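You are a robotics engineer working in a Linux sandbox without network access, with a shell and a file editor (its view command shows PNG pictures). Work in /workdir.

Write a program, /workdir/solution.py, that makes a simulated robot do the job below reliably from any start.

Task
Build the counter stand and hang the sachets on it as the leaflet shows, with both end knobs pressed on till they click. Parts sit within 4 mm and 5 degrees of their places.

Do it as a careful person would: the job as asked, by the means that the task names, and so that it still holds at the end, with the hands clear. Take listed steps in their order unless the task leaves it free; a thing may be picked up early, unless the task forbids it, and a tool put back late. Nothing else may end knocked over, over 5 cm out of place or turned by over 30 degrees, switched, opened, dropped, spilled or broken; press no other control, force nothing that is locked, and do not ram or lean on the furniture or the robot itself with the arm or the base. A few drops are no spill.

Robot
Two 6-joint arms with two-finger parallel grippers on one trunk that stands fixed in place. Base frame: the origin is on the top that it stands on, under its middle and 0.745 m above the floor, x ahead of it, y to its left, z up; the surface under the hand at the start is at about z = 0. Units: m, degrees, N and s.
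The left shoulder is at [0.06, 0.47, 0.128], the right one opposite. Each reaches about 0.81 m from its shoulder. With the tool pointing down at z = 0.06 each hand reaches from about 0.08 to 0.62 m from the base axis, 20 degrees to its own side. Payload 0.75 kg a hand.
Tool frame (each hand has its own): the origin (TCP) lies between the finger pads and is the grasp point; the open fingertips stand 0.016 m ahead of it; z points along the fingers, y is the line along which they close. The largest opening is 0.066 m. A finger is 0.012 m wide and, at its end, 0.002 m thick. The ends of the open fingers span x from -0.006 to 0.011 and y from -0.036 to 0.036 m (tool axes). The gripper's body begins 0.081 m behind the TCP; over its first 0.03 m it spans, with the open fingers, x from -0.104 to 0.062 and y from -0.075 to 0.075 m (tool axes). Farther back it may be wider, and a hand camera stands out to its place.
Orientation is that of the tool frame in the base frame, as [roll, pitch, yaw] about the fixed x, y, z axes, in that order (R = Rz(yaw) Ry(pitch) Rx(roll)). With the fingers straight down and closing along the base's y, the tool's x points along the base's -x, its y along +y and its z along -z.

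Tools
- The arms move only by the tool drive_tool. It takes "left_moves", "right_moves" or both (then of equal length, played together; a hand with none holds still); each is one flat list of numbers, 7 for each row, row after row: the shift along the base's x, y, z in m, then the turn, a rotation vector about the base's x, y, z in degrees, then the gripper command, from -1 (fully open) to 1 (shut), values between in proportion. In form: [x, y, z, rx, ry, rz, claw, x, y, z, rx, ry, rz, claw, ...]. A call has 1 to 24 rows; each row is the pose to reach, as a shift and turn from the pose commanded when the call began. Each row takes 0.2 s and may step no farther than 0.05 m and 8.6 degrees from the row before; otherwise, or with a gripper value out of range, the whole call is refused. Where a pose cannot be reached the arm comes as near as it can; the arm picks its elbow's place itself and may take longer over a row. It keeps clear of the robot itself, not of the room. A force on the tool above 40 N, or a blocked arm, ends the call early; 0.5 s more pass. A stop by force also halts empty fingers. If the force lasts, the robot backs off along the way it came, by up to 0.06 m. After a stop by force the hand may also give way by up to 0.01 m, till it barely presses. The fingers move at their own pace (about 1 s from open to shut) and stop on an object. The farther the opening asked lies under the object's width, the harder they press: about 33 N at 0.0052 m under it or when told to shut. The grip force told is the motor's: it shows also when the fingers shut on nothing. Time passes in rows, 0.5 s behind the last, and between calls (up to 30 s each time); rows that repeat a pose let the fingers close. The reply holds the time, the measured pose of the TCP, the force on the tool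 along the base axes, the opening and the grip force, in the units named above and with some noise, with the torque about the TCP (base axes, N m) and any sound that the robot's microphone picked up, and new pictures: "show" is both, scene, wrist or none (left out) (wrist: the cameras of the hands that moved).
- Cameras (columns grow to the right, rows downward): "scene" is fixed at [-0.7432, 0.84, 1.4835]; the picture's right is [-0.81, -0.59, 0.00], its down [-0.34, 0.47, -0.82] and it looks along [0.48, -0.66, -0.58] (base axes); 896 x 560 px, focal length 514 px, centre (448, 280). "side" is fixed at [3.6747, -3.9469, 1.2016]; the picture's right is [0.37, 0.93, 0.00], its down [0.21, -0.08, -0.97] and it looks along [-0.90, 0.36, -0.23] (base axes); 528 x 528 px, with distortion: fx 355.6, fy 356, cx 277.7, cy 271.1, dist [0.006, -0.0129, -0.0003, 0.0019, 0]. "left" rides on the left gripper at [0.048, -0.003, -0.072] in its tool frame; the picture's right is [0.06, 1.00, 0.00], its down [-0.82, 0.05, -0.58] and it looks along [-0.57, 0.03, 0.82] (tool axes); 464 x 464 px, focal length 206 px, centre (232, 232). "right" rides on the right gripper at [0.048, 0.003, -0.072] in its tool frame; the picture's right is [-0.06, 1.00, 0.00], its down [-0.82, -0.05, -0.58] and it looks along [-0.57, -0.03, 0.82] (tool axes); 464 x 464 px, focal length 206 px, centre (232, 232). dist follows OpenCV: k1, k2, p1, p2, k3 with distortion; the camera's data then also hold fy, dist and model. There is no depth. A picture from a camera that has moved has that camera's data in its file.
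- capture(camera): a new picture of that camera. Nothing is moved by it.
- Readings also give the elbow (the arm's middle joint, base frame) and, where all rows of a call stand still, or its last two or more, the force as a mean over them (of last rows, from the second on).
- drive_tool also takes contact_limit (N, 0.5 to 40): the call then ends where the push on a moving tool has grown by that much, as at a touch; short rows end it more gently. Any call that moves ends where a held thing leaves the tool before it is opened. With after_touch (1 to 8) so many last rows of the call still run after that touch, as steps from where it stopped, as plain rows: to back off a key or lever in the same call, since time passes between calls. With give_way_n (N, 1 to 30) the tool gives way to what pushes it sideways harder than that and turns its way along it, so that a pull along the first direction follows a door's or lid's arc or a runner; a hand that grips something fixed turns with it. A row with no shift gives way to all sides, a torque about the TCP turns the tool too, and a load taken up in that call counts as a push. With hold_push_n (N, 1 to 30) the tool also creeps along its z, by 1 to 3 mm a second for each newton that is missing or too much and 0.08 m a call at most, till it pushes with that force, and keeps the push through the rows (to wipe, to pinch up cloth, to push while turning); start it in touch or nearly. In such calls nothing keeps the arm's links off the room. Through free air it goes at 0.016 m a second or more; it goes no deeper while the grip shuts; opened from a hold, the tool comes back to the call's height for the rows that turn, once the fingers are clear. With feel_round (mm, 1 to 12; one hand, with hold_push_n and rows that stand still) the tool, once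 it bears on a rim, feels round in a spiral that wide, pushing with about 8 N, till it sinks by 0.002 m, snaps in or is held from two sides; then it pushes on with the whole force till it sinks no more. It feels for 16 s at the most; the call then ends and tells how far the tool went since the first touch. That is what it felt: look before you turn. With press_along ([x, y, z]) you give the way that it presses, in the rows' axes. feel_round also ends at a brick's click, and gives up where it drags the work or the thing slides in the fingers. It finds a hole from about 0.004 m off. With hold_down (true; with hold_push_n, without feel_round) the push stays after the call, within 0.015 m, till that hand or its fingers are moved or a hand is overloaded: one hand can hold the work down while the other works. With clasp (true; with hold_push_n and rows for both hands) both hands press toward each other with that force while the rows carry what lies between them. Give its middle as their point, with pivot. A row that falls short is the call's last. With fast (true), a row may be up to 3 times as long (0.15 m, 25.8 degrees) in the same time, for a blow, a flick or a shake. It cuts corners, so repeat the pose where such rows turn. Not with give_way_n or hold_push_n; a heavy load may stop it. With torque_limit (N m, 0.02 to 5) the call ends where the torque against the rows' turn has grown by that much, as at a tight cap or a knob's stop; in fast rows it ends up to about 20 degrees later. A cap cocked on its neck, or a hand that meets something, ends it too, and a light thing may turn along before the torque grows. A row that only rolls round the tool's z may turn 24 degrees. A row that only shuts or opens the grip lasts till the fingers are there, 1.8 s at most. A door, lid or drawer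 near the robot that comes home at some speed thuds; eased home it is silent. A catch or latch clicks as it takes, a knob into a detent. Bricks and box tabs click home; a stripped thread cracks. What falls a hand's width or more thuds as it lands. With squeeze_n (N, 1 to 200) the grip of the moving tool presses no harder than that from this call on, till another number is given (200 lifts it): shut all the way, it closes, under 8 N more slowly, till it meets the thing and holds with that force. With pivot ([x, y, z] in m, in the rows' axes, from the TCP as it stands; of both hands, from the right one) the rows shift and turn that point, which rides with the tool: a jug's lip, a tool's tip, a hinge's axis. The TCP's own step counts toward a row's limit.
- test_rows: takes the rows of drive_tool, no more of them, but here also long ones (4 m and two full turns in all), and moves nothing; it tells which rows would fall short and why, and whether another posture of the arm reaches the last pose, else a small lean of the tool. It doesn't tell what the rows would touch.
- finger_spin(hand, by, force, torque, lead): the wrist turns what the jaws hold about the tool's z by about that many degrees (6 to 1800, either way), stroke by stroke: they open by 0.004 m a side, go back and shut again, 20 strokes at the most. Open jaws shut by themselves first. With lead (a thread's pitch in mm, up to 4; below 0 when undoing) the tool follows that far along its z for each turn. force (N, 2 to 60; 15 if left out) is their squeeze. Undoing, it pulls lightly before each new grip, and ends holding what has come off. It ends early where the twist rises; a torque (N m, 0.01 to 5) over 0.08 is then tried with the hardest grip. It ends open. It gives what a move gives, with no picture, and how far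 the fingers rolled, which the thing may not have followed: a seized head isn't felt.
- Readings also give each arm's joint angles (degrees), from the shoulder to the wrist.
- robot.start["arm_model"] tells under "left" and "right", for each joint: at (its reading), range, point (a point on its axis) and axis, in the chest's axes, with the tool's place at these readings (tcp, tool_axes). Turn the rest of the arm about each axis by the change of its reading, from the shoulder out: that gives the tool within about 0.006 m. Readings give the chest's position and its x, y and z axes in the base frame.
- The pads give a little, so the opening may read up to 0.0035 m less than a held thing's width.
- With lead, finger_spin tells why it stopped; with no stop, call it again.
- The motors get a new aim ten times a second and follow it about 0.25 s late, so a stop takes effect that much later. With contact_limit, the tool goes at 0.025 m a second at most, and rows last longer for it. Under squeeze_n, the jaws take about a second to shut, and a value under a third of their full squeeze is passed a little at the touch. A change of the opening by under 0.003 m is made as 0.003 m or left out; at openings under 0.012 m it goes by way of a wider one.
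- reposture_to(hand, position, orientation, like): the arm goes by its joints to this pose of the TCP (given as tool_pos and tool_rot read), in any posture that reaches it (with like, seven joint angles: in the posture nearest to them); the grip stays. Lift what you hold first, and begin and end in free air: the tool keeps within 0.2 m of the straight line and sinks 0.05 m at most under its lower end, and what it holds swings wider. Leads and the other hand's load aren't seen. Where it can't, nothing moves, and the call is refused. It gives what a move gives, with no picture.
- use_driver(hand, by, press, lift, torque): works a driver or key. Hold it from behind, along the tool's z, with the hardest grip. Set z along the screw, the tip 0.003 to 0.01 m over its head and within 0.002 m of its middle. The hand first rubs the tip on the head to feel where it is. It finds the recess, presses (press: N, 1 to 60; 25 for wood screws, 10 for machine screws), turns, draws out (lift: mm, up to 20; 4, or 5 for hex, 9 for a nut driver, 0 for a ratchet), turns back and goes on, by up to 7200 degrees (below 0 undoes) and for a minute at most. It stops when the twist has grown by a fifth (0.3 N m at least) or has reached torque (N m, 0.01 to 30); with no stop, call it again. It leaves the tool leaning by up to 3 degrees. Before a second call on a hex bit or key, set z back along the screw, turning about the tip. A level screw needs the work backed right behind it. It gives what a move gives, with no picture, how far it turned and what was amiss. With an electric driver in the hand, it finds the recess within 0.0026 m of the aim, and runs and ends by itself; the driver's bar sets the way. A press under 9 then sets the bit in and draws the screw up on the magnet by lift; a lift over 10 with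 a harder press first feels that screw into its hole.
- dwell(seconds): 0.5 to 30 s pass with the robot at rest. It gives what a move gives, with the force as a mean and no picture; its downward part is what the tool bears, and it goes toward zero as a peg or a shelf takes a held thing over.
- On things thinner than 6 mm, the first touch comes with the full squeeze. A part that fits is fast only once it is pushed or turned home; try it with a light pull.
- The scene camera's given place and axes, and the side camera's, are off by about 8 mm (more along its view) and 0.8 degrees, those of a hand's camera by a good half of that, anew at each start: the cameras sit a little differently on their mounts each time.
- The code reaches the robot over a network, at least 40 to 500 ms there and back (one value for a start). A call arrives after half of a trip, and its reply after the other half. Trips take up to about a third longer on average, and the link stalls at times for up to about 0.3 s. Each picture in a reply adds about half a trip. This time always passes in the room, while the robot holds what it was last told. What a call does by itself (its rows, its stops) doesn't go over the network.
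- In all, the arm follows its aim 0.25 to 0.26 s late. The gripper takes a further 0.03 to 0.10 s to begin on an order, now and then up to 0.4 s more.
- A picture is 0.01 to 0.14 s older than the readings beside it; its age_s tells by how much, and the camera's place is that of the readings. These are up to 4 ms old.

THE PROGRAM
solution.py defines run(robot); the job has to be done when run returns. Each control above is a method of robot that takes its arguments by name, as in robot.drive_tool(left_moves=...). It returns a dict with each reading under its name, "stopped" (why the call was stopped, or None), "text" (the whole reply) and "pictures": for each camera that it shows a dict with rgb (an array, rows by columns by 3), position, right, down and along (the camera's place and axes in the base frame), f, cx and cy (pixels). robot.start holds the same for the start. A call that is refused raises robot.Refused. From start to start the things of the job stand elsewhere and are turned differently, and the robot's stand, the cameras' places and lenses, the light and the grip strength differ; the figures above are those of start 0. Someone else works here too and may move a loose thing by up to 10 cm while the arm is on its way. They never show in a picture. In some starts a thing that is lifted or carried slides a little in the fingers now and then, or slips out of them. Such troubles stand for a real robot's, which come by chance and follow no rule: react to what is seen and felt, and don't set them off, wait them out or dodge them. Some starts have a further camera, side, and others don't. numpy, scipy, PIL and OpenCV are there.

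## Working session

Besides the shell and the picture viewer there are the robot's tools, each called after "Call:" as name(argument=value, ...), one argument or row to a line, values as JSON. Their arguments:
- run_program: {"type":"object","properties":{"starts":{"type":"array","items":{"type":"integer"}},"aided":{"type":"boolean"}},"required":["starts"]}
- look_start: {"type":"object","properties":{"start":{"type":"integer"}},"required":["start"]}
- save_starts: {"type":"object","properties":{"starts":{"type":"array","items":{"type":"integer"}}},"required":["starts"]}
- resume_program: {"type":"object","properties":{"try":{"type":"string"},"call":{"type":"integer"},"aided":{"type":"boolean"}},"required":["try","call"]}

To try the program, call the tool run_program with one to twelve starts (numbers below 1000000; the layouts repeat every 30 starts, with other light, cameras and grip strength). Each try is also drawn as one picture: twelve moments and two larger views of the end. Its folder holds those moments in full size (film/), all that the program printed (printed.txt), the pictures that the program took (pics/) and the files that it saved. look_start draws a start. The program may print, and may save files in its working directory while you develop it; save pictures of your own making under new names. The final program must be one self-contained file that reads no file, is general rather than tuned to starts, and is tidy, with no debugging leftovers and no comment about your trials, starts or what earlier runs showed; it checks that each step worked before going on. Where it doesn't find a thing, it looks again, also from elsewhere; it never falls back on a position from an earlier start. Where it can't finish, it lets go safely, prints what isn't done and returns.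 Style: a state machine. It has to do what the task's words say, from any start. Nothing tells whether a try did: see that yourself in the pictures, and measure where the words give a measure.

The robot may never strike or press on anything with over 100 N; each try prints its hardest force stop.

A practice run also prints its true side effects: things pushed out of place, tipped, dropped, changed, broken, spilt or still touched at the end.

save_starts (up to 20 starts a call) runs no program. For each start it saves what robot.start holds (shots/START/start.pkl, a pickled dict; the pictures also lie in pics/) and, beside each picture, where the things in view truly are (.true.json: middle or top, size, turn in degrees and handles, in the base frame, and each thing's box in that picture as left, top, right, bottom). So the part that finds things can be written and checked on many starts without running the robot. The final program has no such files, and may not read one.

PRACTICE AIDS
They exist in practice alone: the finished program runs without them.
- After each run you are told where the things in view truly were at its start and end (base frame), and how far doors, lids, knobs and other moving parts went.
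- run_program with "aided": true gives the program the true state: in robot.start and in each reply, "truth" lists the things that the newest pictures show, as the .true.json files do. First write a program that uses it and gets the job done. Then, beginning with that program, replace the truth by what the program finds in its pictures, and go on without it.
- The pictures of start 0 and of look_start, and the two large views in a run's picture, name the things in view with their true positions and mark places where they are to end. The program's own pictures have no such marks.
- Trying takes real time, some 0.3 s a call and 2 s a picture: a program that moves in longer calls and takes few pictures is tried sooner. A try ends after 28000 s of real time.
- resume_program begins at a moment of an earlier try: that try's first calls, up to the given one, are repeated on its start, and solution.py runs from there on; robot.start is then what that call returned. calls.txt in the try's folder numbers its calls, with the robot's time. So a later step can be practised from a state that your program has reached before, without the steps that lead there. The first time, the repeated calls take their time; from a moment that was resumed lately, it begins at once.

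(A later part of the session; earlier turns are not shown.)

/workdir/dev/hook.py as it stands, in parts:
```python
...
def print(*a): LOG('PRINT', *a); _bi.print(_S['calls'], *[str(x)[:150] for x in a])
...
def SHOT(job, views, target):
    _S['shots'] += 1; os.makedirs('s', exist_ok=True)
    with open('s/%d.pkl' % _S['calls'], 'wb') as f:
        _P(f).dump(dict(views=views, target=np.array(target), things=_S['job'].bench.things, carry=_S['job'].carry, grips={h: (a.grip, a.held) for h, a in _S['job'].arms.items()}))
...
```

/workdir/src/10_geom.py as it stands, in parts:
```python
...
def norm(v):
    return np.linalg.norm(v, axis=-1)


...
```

View /workdir/runs/034_start76/film.png

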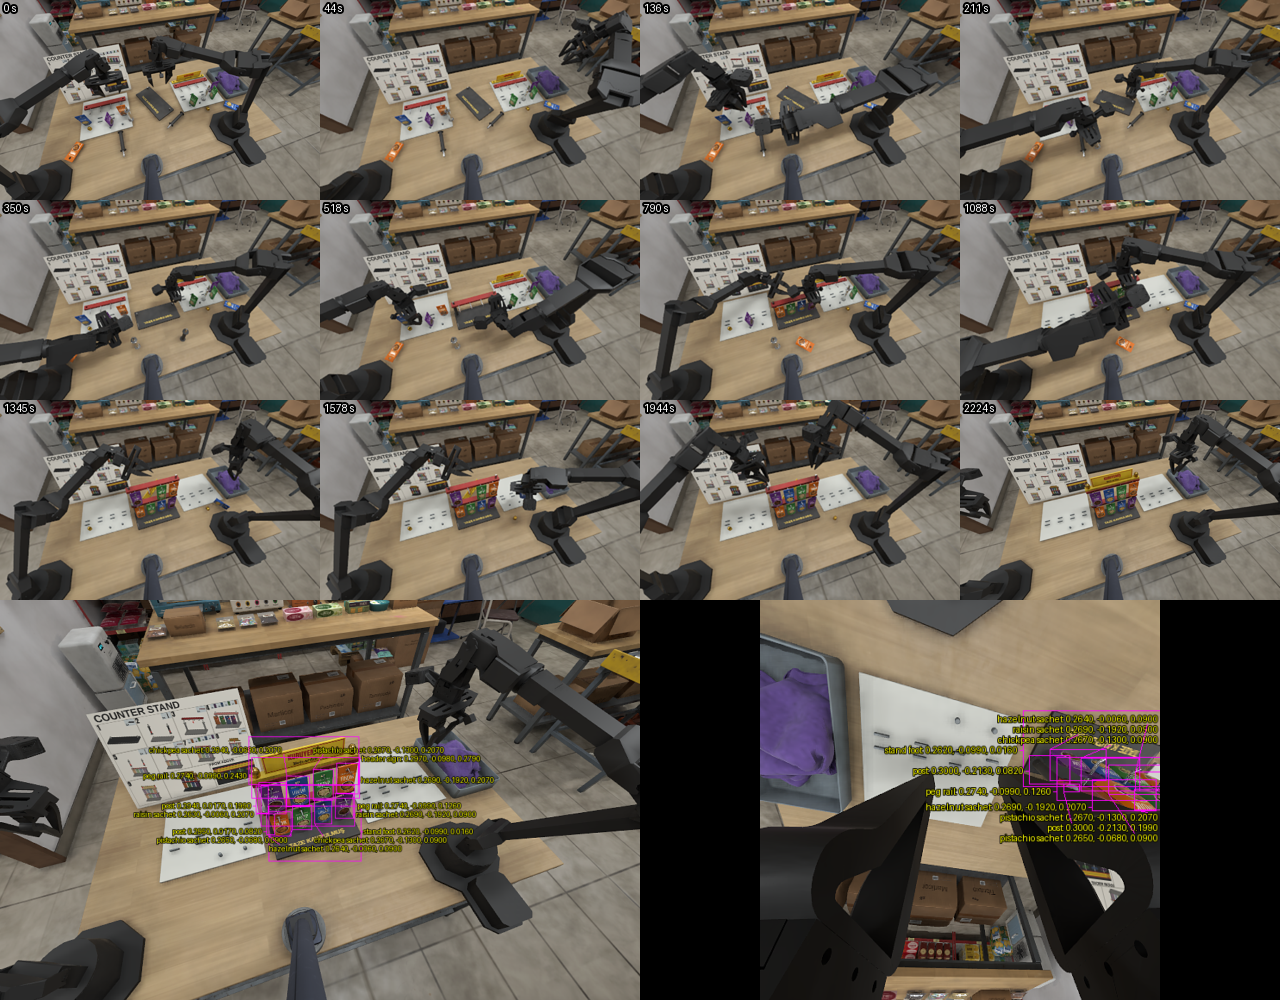

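```bash
cd /workdir; cat > /tmp/end.py <<'P'
import numpy as np
# true end states as printed by run 034: foot, 4 posts, 2 rails, header, sachets (kind,x,y,z,yaw)
E={
71:dict(f=(.25,-.089,-93),p=[(.29,.023,.082),(.279,-.206,.082),(.29,.023,.199),(.279,-.206,.199)],r=[(.262,-.09,.243,-93),(.262,-.09,.126,-93)],h=(.285,-.091,.279,-93),
 s=[('h',.259,.003,.09,-93),('p',.253,-.121,.207,85),('c',.255,-.059,.207,-91),('r',.249,-.183,.09,-93),('r',.258,.003,.207,-93),('c',.252,-.121,.09,87),('p',.254,-.059,.09,-93),('h',.249,-.183,.207,-94)]),
72:dict(f=(.252,-.082,-89),p=[(.286,.033,.082),(.288,-.196,.082),(.286,.033,.199),(.288,-.196,.199)],r=[(.264,-.081,.126,-89),(.264,-.081,.243,-90)],h=(.287,-.082,.279,-90),
 s=[('h',.256,-.174,.207,-90),('p',.257,-.112,.207,90),('c',.255,-.05,.207,90),('r',.257,-.175,.09,-89),('r',.253,.012,.207,-89),('c',.255,-.113,.09,91),('p',.256,-.051,.09,91),('h',.255,.011,.09,-89)]),
73:dict(f=(.274,-.009,-89),p=[(.308,.106,.082),(.311,-.124,.082),(.309,.106,.199),(.311,-.124,.199)],r=[(.287,-.009,.126,-89),(.287,-.009,.243,-89)],h=(.31,-.009,.279,-89),
 s=[('h',.277,.084,.09,-89),('p',.279,-.04,.207,-89),('c',.277,.022,.207,91),('r',.279,-.102,.09,-89),('r',.277,.084,.207,-89),('c',.279,-.04,.09,-90),('p',.278,.022,.09,-89),('h',.28,-.102,.207,-91)]),
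74:dict(f=(.28,-.1,-80),p=[(.294,.02,.082),(.334,-.207,.082),(.294,.02,.199),(.334,-.207,.199)],r=[(.292,-.098,.243,-80),(.291,-.097,.126,-80)],h=(.315,-.093,.279,-80),
 s=[('h',.3,-.191,.207,-80),('p',.289,-.13,.207,-80),('c',.277,-.069,.207,-79),('r',.299,-.19,.09,99),('r',.266,-.008,.207,-80),('c',.288,-.129,.09,-80),('p',.278,-.068,.09,-81),('h',.266,-.007,.09,-81)]),
75:dict(f=(.23,-.086,-93),p=[(.272,.027,.082),(.259,-.203,.082),(.272,.027,.199),(.259,-.202,.199)],r=[(.242,-.086,.243,-93),(.242,-.087,.126,-93)],h=(.265,-.088,.279,-93),
 s=[('h',.238,.007,.09,85),('p',.232,-.117,.207,-93),('c',.236,-.055,.207,88),('r',.229,-.179,.09,86),('r',.241,.007,.207,85),('c',.233,-.117,.09,87),('p',.235,-.055,.09,88),('h',.23,-.179,.207,-96)]),
76:dict(f=(.262,-.099,-89),p=[(.295,.017,.082),(.3,-.213,.082),(.294,.017,.199),(.3,-.213,.199)],r=[(.274,-.099,.126,-89),(.274,-.099,.243,-89)],h=(.297,-.098,.279,92),
 s=[('h',.269,-.192,.207,90),('p',.267,-.13,.207,91),('c',.267,-.13,.09,-89),('r',.269,-.192,.09,93),('r',.263,-.006,.207,93),('c',.264,-.068,.207,-89),('p',.265,-.068,.09,91),('h',.264,-.006,.09,-89)]),
77:dict(f=(.271,-.007,-96),p=[(.317,.104,.082),(.294,-.125,.082),(.317,.103,.199),(.294,-.125,.199)],r=[(.282,-.008,.126,-96),(.282,-.008,.243,-96)],h=(.305,-.011,.279,-96),
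 s=[('h',.263,-.1,.207,84),('p',.271,-.038,.207,-96),('c',.278,.024,.207,-96),('r',.265,-.1,.09,83),('r',.283,.085,.207,-95),('c',.27,-.038,.09,-96),('p',.277,.024,.09,-96),('h',.283,.085,.09,-96)]),
78:dict(f=(.228,-.037,-93),p=[(.268,.076,.082),(.258,-.153,.082),(.268,.076,.199),(.258,-.153,.199)],r=[(.24,-.038,.126,-92),(.24,-.037,.243,-92)],h=(.262,-.039,.279,-92),
 s=[('h',.235,.056,.09,-92),('p',.231,-.068,.207,-93),('c',.232,-.006,.207,-92),('r',.228,-.13,.09,88),('r',.235,.056,.207,-92),('c',.229,-.068,.09,-92),('p',.232,-.006,.09,-92),('h',.227,-.13,.207,-92)]),
79:dict(f=(.294,-.029,-107),p=[(.362,.07,.082),(.294,-.149,.082),(.362,.07,.199),(.294,-.149,.199)],r=[(.306,-.033,.126,-107),(.306,-.033,.243,-107)],h=(.328,-.04,.279,-107),
 s=[('h',.327,.058,.09,-107),('p',.289,-.06,.207,-107),('c',.307,0,.207,73),('r',.271,-.119,.09,73),('r',.326,.059,.207,-108),('c',.288,-.06,.09,73),('p',.307,-.001,.09,-107),('h',.27,-.119,.207,73)]),
80:dict(f=(.247,-.062,-89),p=[(.279,.053,.082),(.284,-.177,.082),(.279,.053,.199),(.284,-.177,.199)],r=[(.259,-.062,.126,-89),(.258,-.062,.243,-89)],h=(.282,-.063,.279,-89),
 s=[('h',.248,.031,.09,-87),('p',.249,-.031,.09,-86),('c',.25,-.032,.207,-85),('r',.253,-.155,.09,92),('r',.249,.03,.207,-88),('c',.251,-.093,.09,-89),('p',.25,-.094,.207,91),('h',.254,-.156,.207,91)])}
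for k,e in E.items():
    a,b=np.array(e['p'][0][:2]),np.array(e['p'][1][:2]); y=(b-a)/np.linalg.norm(b-a); x=np.array([y[1],-y[0]]); yaw=np.degrees(np.arctan2(y[1],y[0]))
    o=np.array(e['f'][:2])-.035*x
    loc=lambda p:np.array([(p[:2]-o)@x,(p[:2]-o)@y,p[2]])*1000
    dy=lambda t:abs((t-yaw+90)%180-90)
    d=[min(np.linalg.norm(loc(np.array(p))-(0,s,z)) for s in(-115,115) for z in(82,199)) for p in e['p']]
    d+=[min(np.linalg.norm(loc(np.array(p[:3]))-(23.5,0,z)) for z in(126.3,243.3)) for p in e['r']]+[np.linalg.norm(loc(np.array(e['h'][:3]))-(0,0,279))]
    ds=[]
    for c,*p in e['s']:
        row='hpcr' if p[2]<.15 else 'rcph'
        ds.append(np.linalg.norm(loc(np.array(p[:3]))-(32,(-93,-31,31,93)[row.index(c)],90 if p[2]<.15 else 207)))
    print(k,'frame %.1f mm, sachets %.1f mm, yaw %.1f deg'%(max(d),max(ds),max(dy(p[-1]) for p in e['s']+e['r']+[e['h']])))
P
python /tmp/end.py; python - <<'P'
import cv2,glob,numpy as np
ims=[]
for s in range(71,81):
    f=sorted(glob.glob('/workdir/runs/034_start%d/film/11_*'%s))[0]; im=cv2.imread(f)
    h=cv2.cvtColor(im,cv2.COLOR_BGR2HSV); H,W=im.shape[:2]
    m=((h[...,0]>18)&(h[...,0]<30)&(h[...,1]>190)&(h[...,2]>110)).astype(np.uint8)
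    m[:int(H*.22)]=0; m[:,int(W*.75):]=0; m[:,:int(W*.25)]=0
    n,l,st,c=cv2.connectedComponentsWithStats(cv2.dilate(m,np.ones((5,5))))
    cx,cy=c[1+st[1:,4].argmax()]; r=int(W*.125)
    cr=cv2.getRectSubPix(im,(2*r,2*r),(float(cx),float(cy+r*.45)))
    cr=cv2.resize(cr,(480,480),interpolation=cv2.INTER_CUBIC); cv2.putText(cr,str(s),(5,25),0,.9,(255,255,255),2); ims.append(cr)
ims+= [ims[0]*0]*2
cv2.imwrite('/workdir/v/end034.png',np.vstack([np.hstack(ims[i:i+4]) for i in (0,4,8)]))
P
```

```text
71 frame 1.3 mm, sachets 1.7 mm, yaw 2.2 deg
72 frame 1.1 mm, sachets 2.0 mm, yaw 0.5 deg
73 frame 1.6 mm, sachets 1.8 mm, yaw 1.7 deg
74 frame 1.1 mm, sachets 1.2 mm, yaw 1.0 deg
75 frame 1.0 mm, sachets 2.8 mm, yaw 2.8 deg
76 frame 0.6 mm, sachets 2.0 mm, yaw 1.8 deg
77 frame 1.0 mm, sachets 1.7 mm, yaw 1.3 deg
78 frame 1.1 mm, sachets 1.4 mm, yaw 0.5 deg
79 frame 1.2 mm, sachets 2.7 mm, yaw 0.8 deg
80 frame 1.8 mm, sachets 2.3 mm, yaw 3.8 deg
```

View /workdir/v/end034.png

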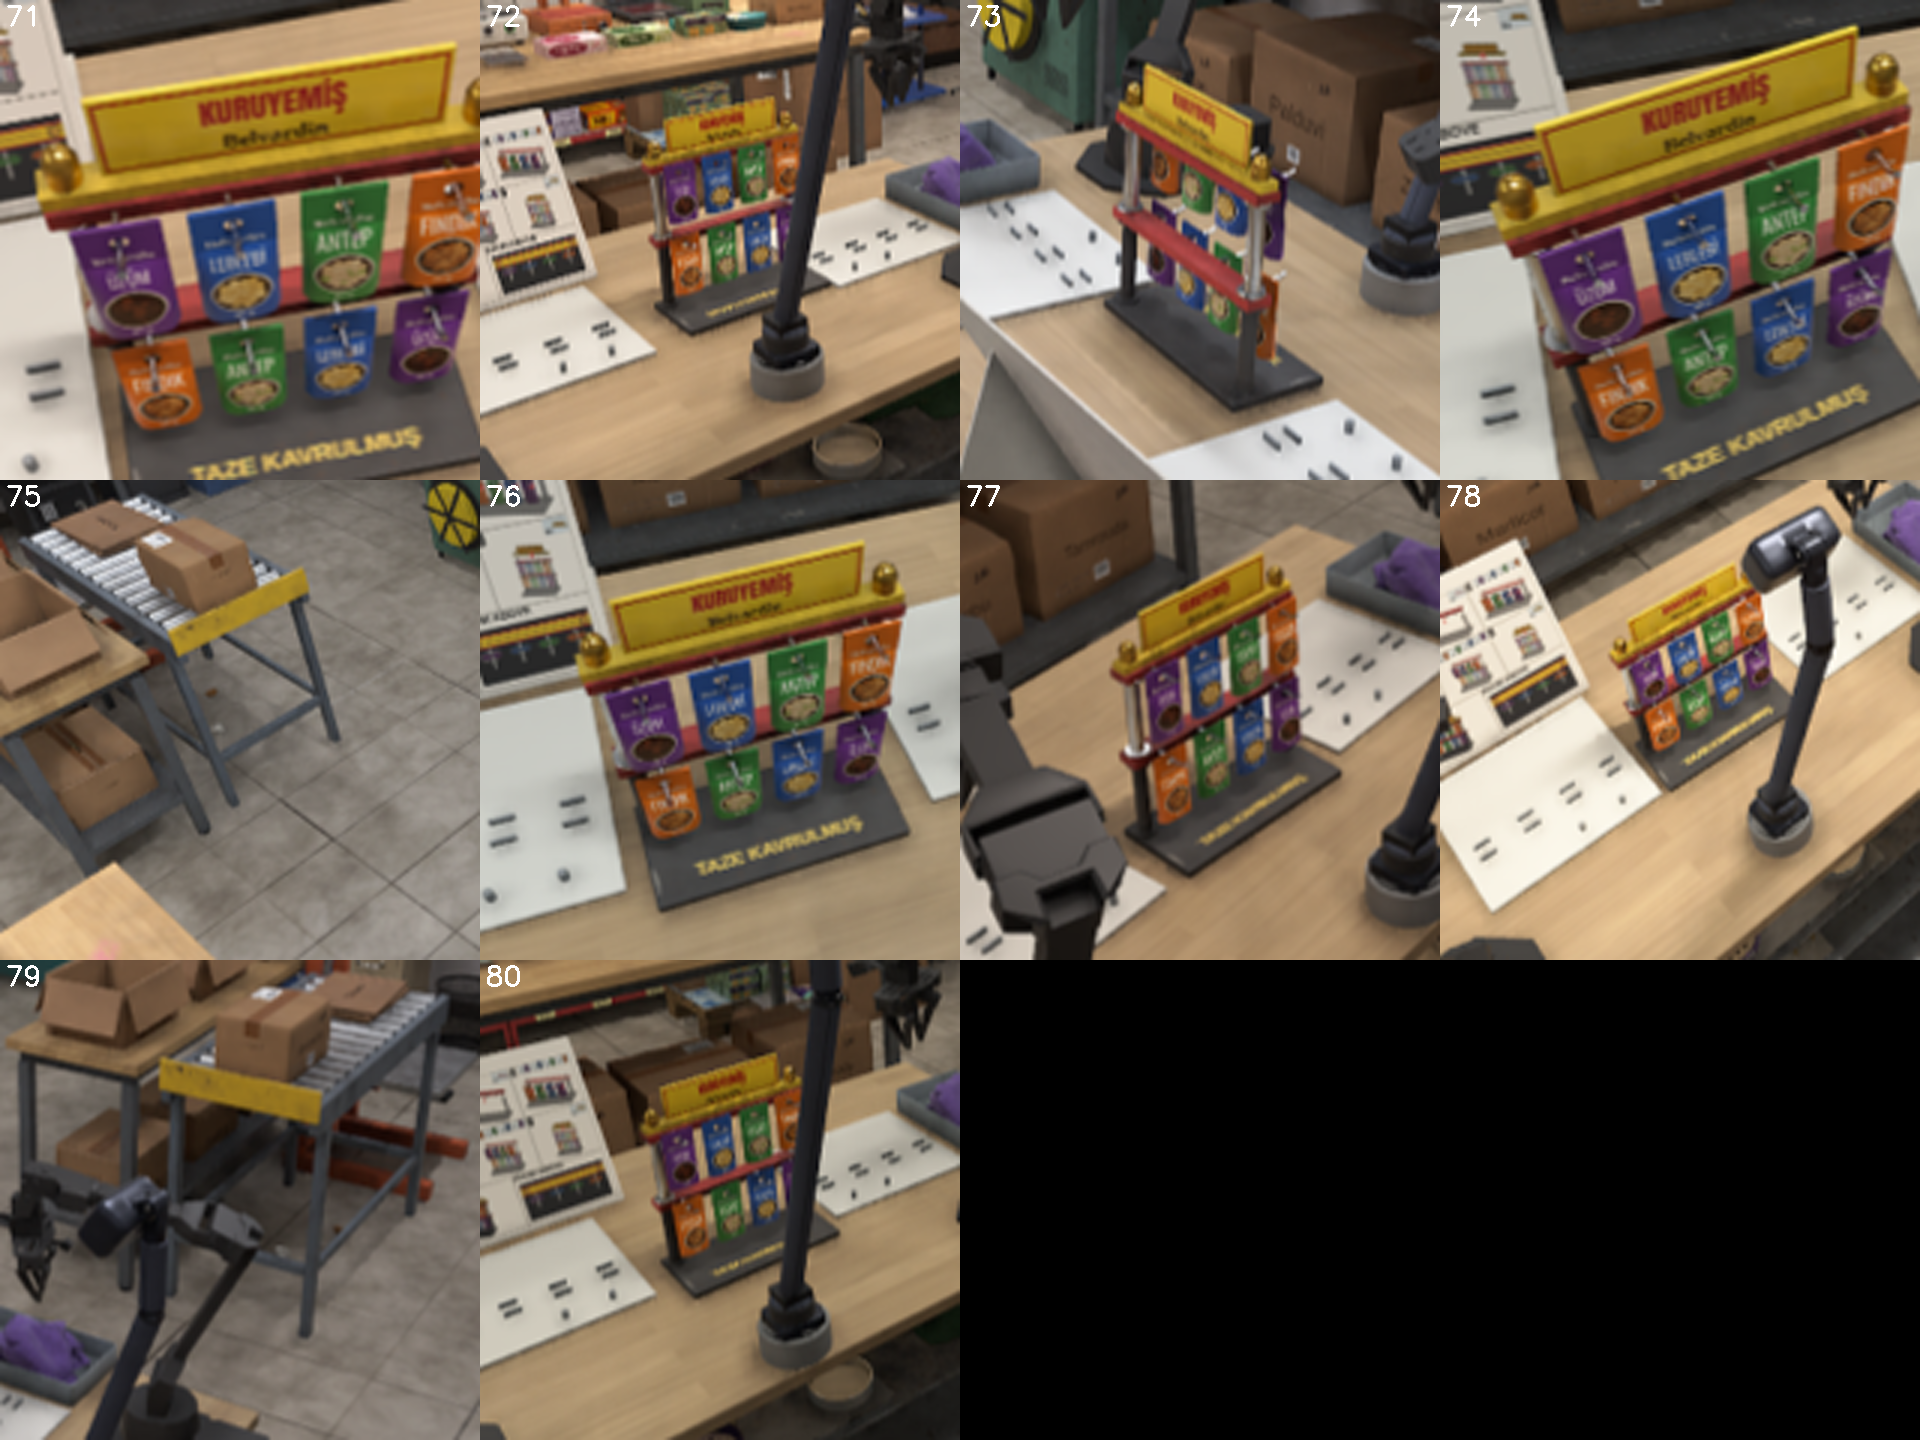

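```bash
cd /workdir; python - <<'P'
import cv2,glob,numpy as np,os
rows=[]
for s in (75,78,79,72,80):
    fs=sorted(glob.glob('/workdir/runs/034_start%d/pics/*.png'%s),key=lambda f:int(os.path.basename(f).split('_')[0]))
    print(s,len(fs),[os.path.basename(f) for f in fs[-4:]])
    L=[f for f in fs if 'left' in f][-1]; R=[f for f in fs if 'right' in f][-1]
    e=cv2.imread(sorted(glob.glob('/workdir/runs/034_start%d/film/11_*'%s))[0]); e=cv2.resize(e,(640,400),interpolation=cv2.INTER_AREA)
    row=np.hstack([cv2.resize(cv2.imread(f),(400,400),interpolation=cv2.INTER_AREA) for f in (L,R)]+[e]); cv2.putText(row,str(s),(5,25),0,.9,(255,255,255),2); rows.append(row)
cv2.imwrite('/workdir/v/end034b.png',np.vstack(rows))
P
diff solution.py runs/034_start71/solution.py && echo same; grep -c "LOG\|SHOT\|#dev\|open(\|pickle\|truth" solution.py; grep -n "print(" solution.py
```

```text
75 434 ['943_left.png', '944_left.png', '946_right.png', '947_right.png']
78 377 ['783_left.png', '784_left.png', '786_right.png', '787_right.png']
79 383 ['837_left.png', '838_left.png', '840_right.png', '841_right.png']
72 430 ['932_left.png', '933_left.png', '935_right.png', '936_right.png']
80 445 ['940_left.png', '941_left.png', '943_right.png', '944_right.png']
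same
0
2488:        print("Trouble:", trouble)
2929:                    print("The %s is not in its place any more." % thing)
2966:        print("Not done: " + "; ".join(undone) if undone else "The stand is built.")
```

View /workdir/v/end034b.png

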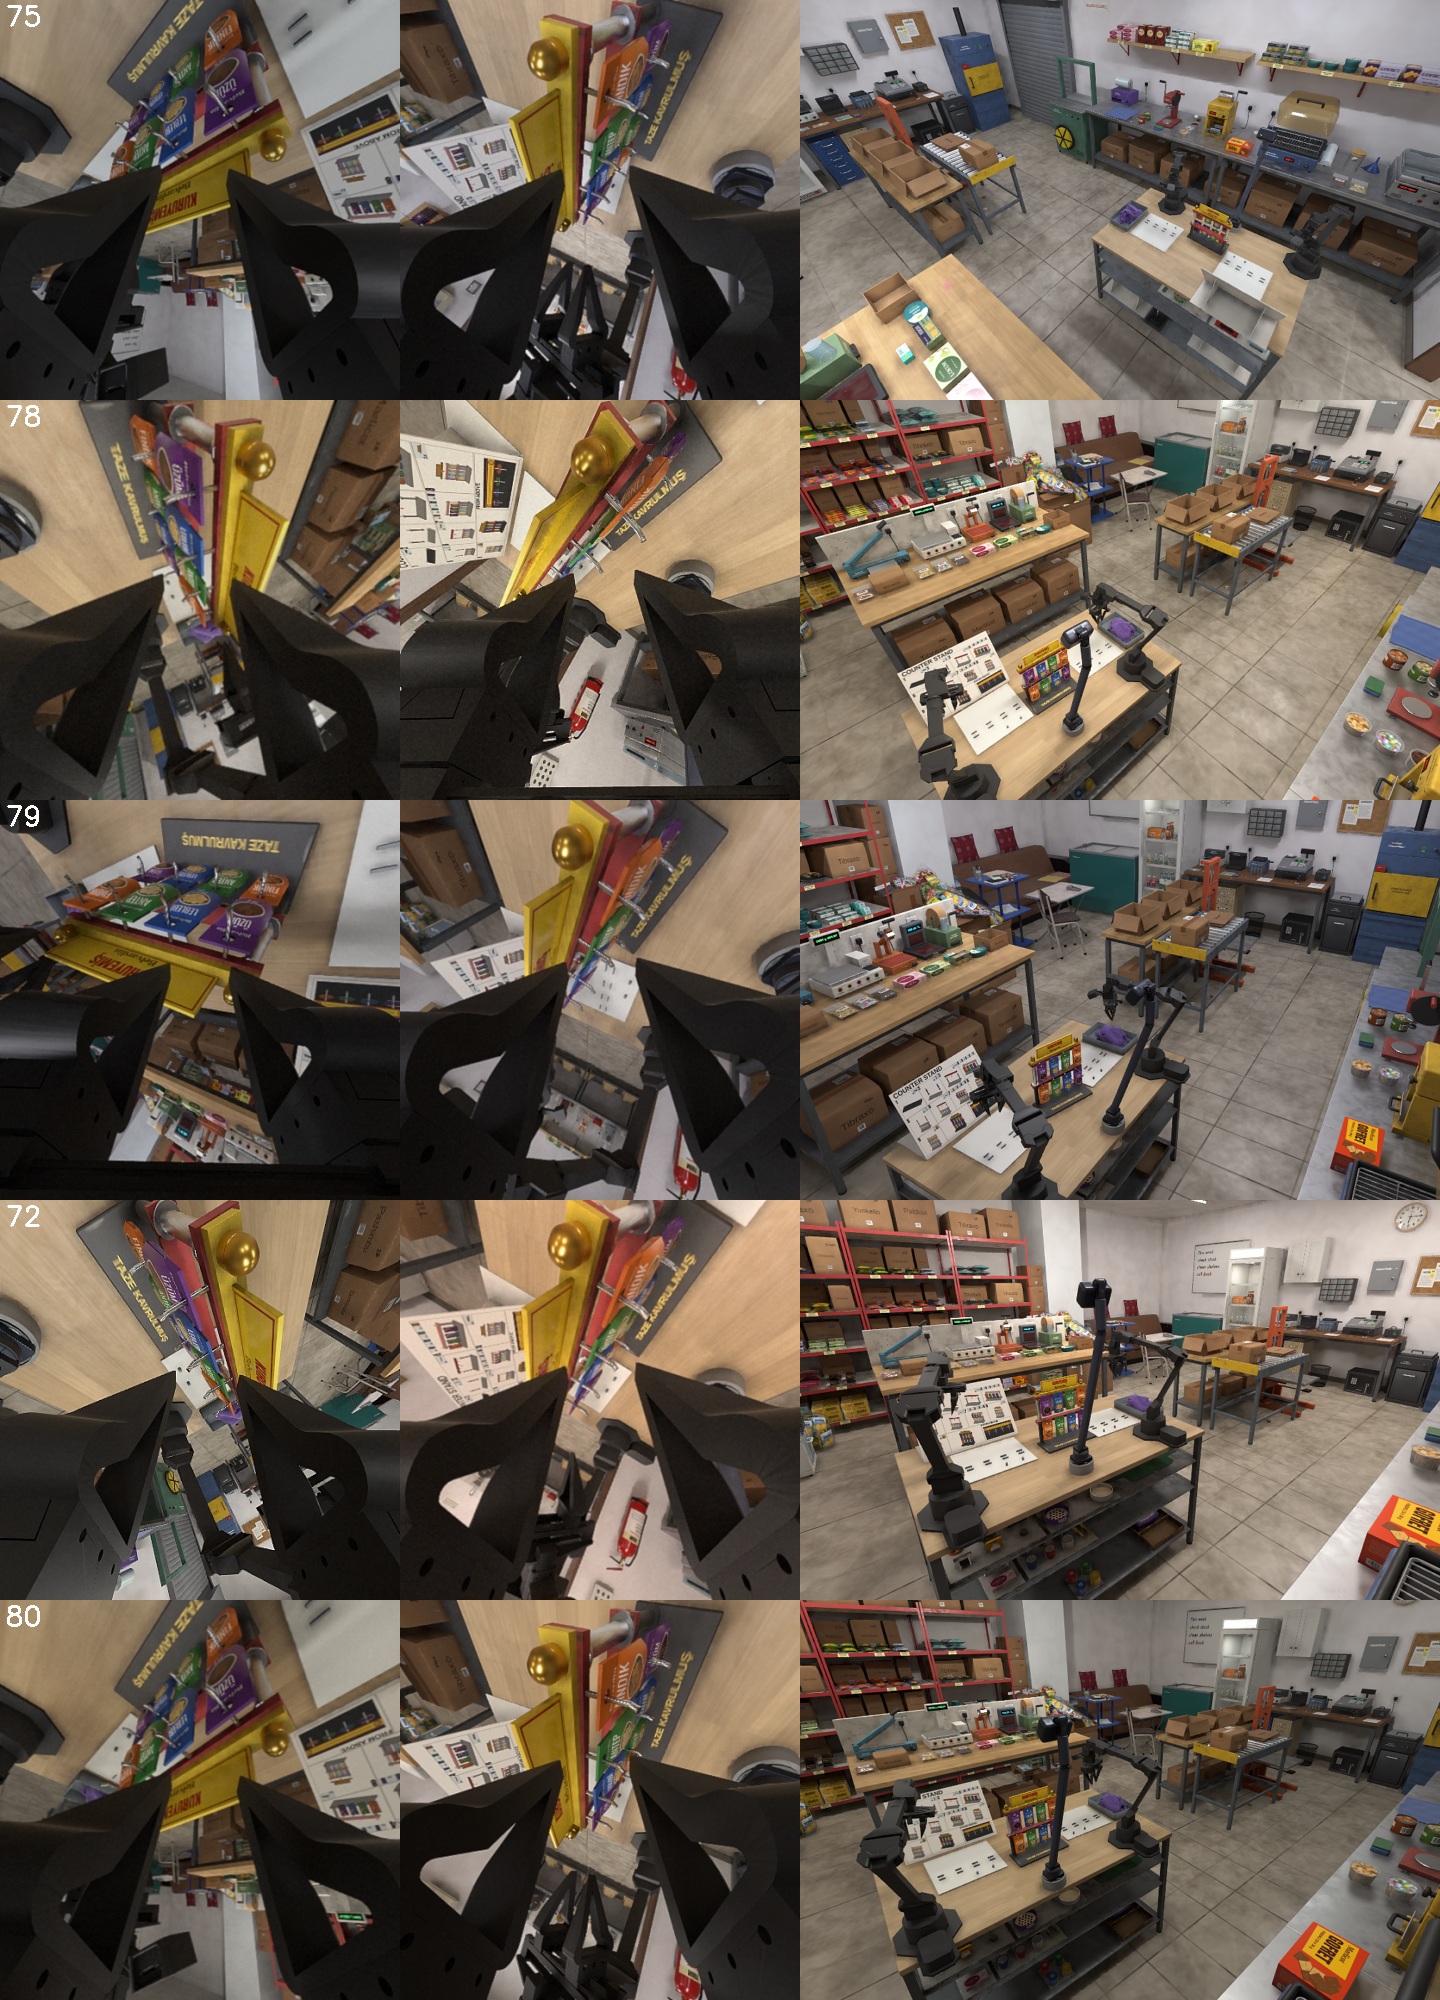

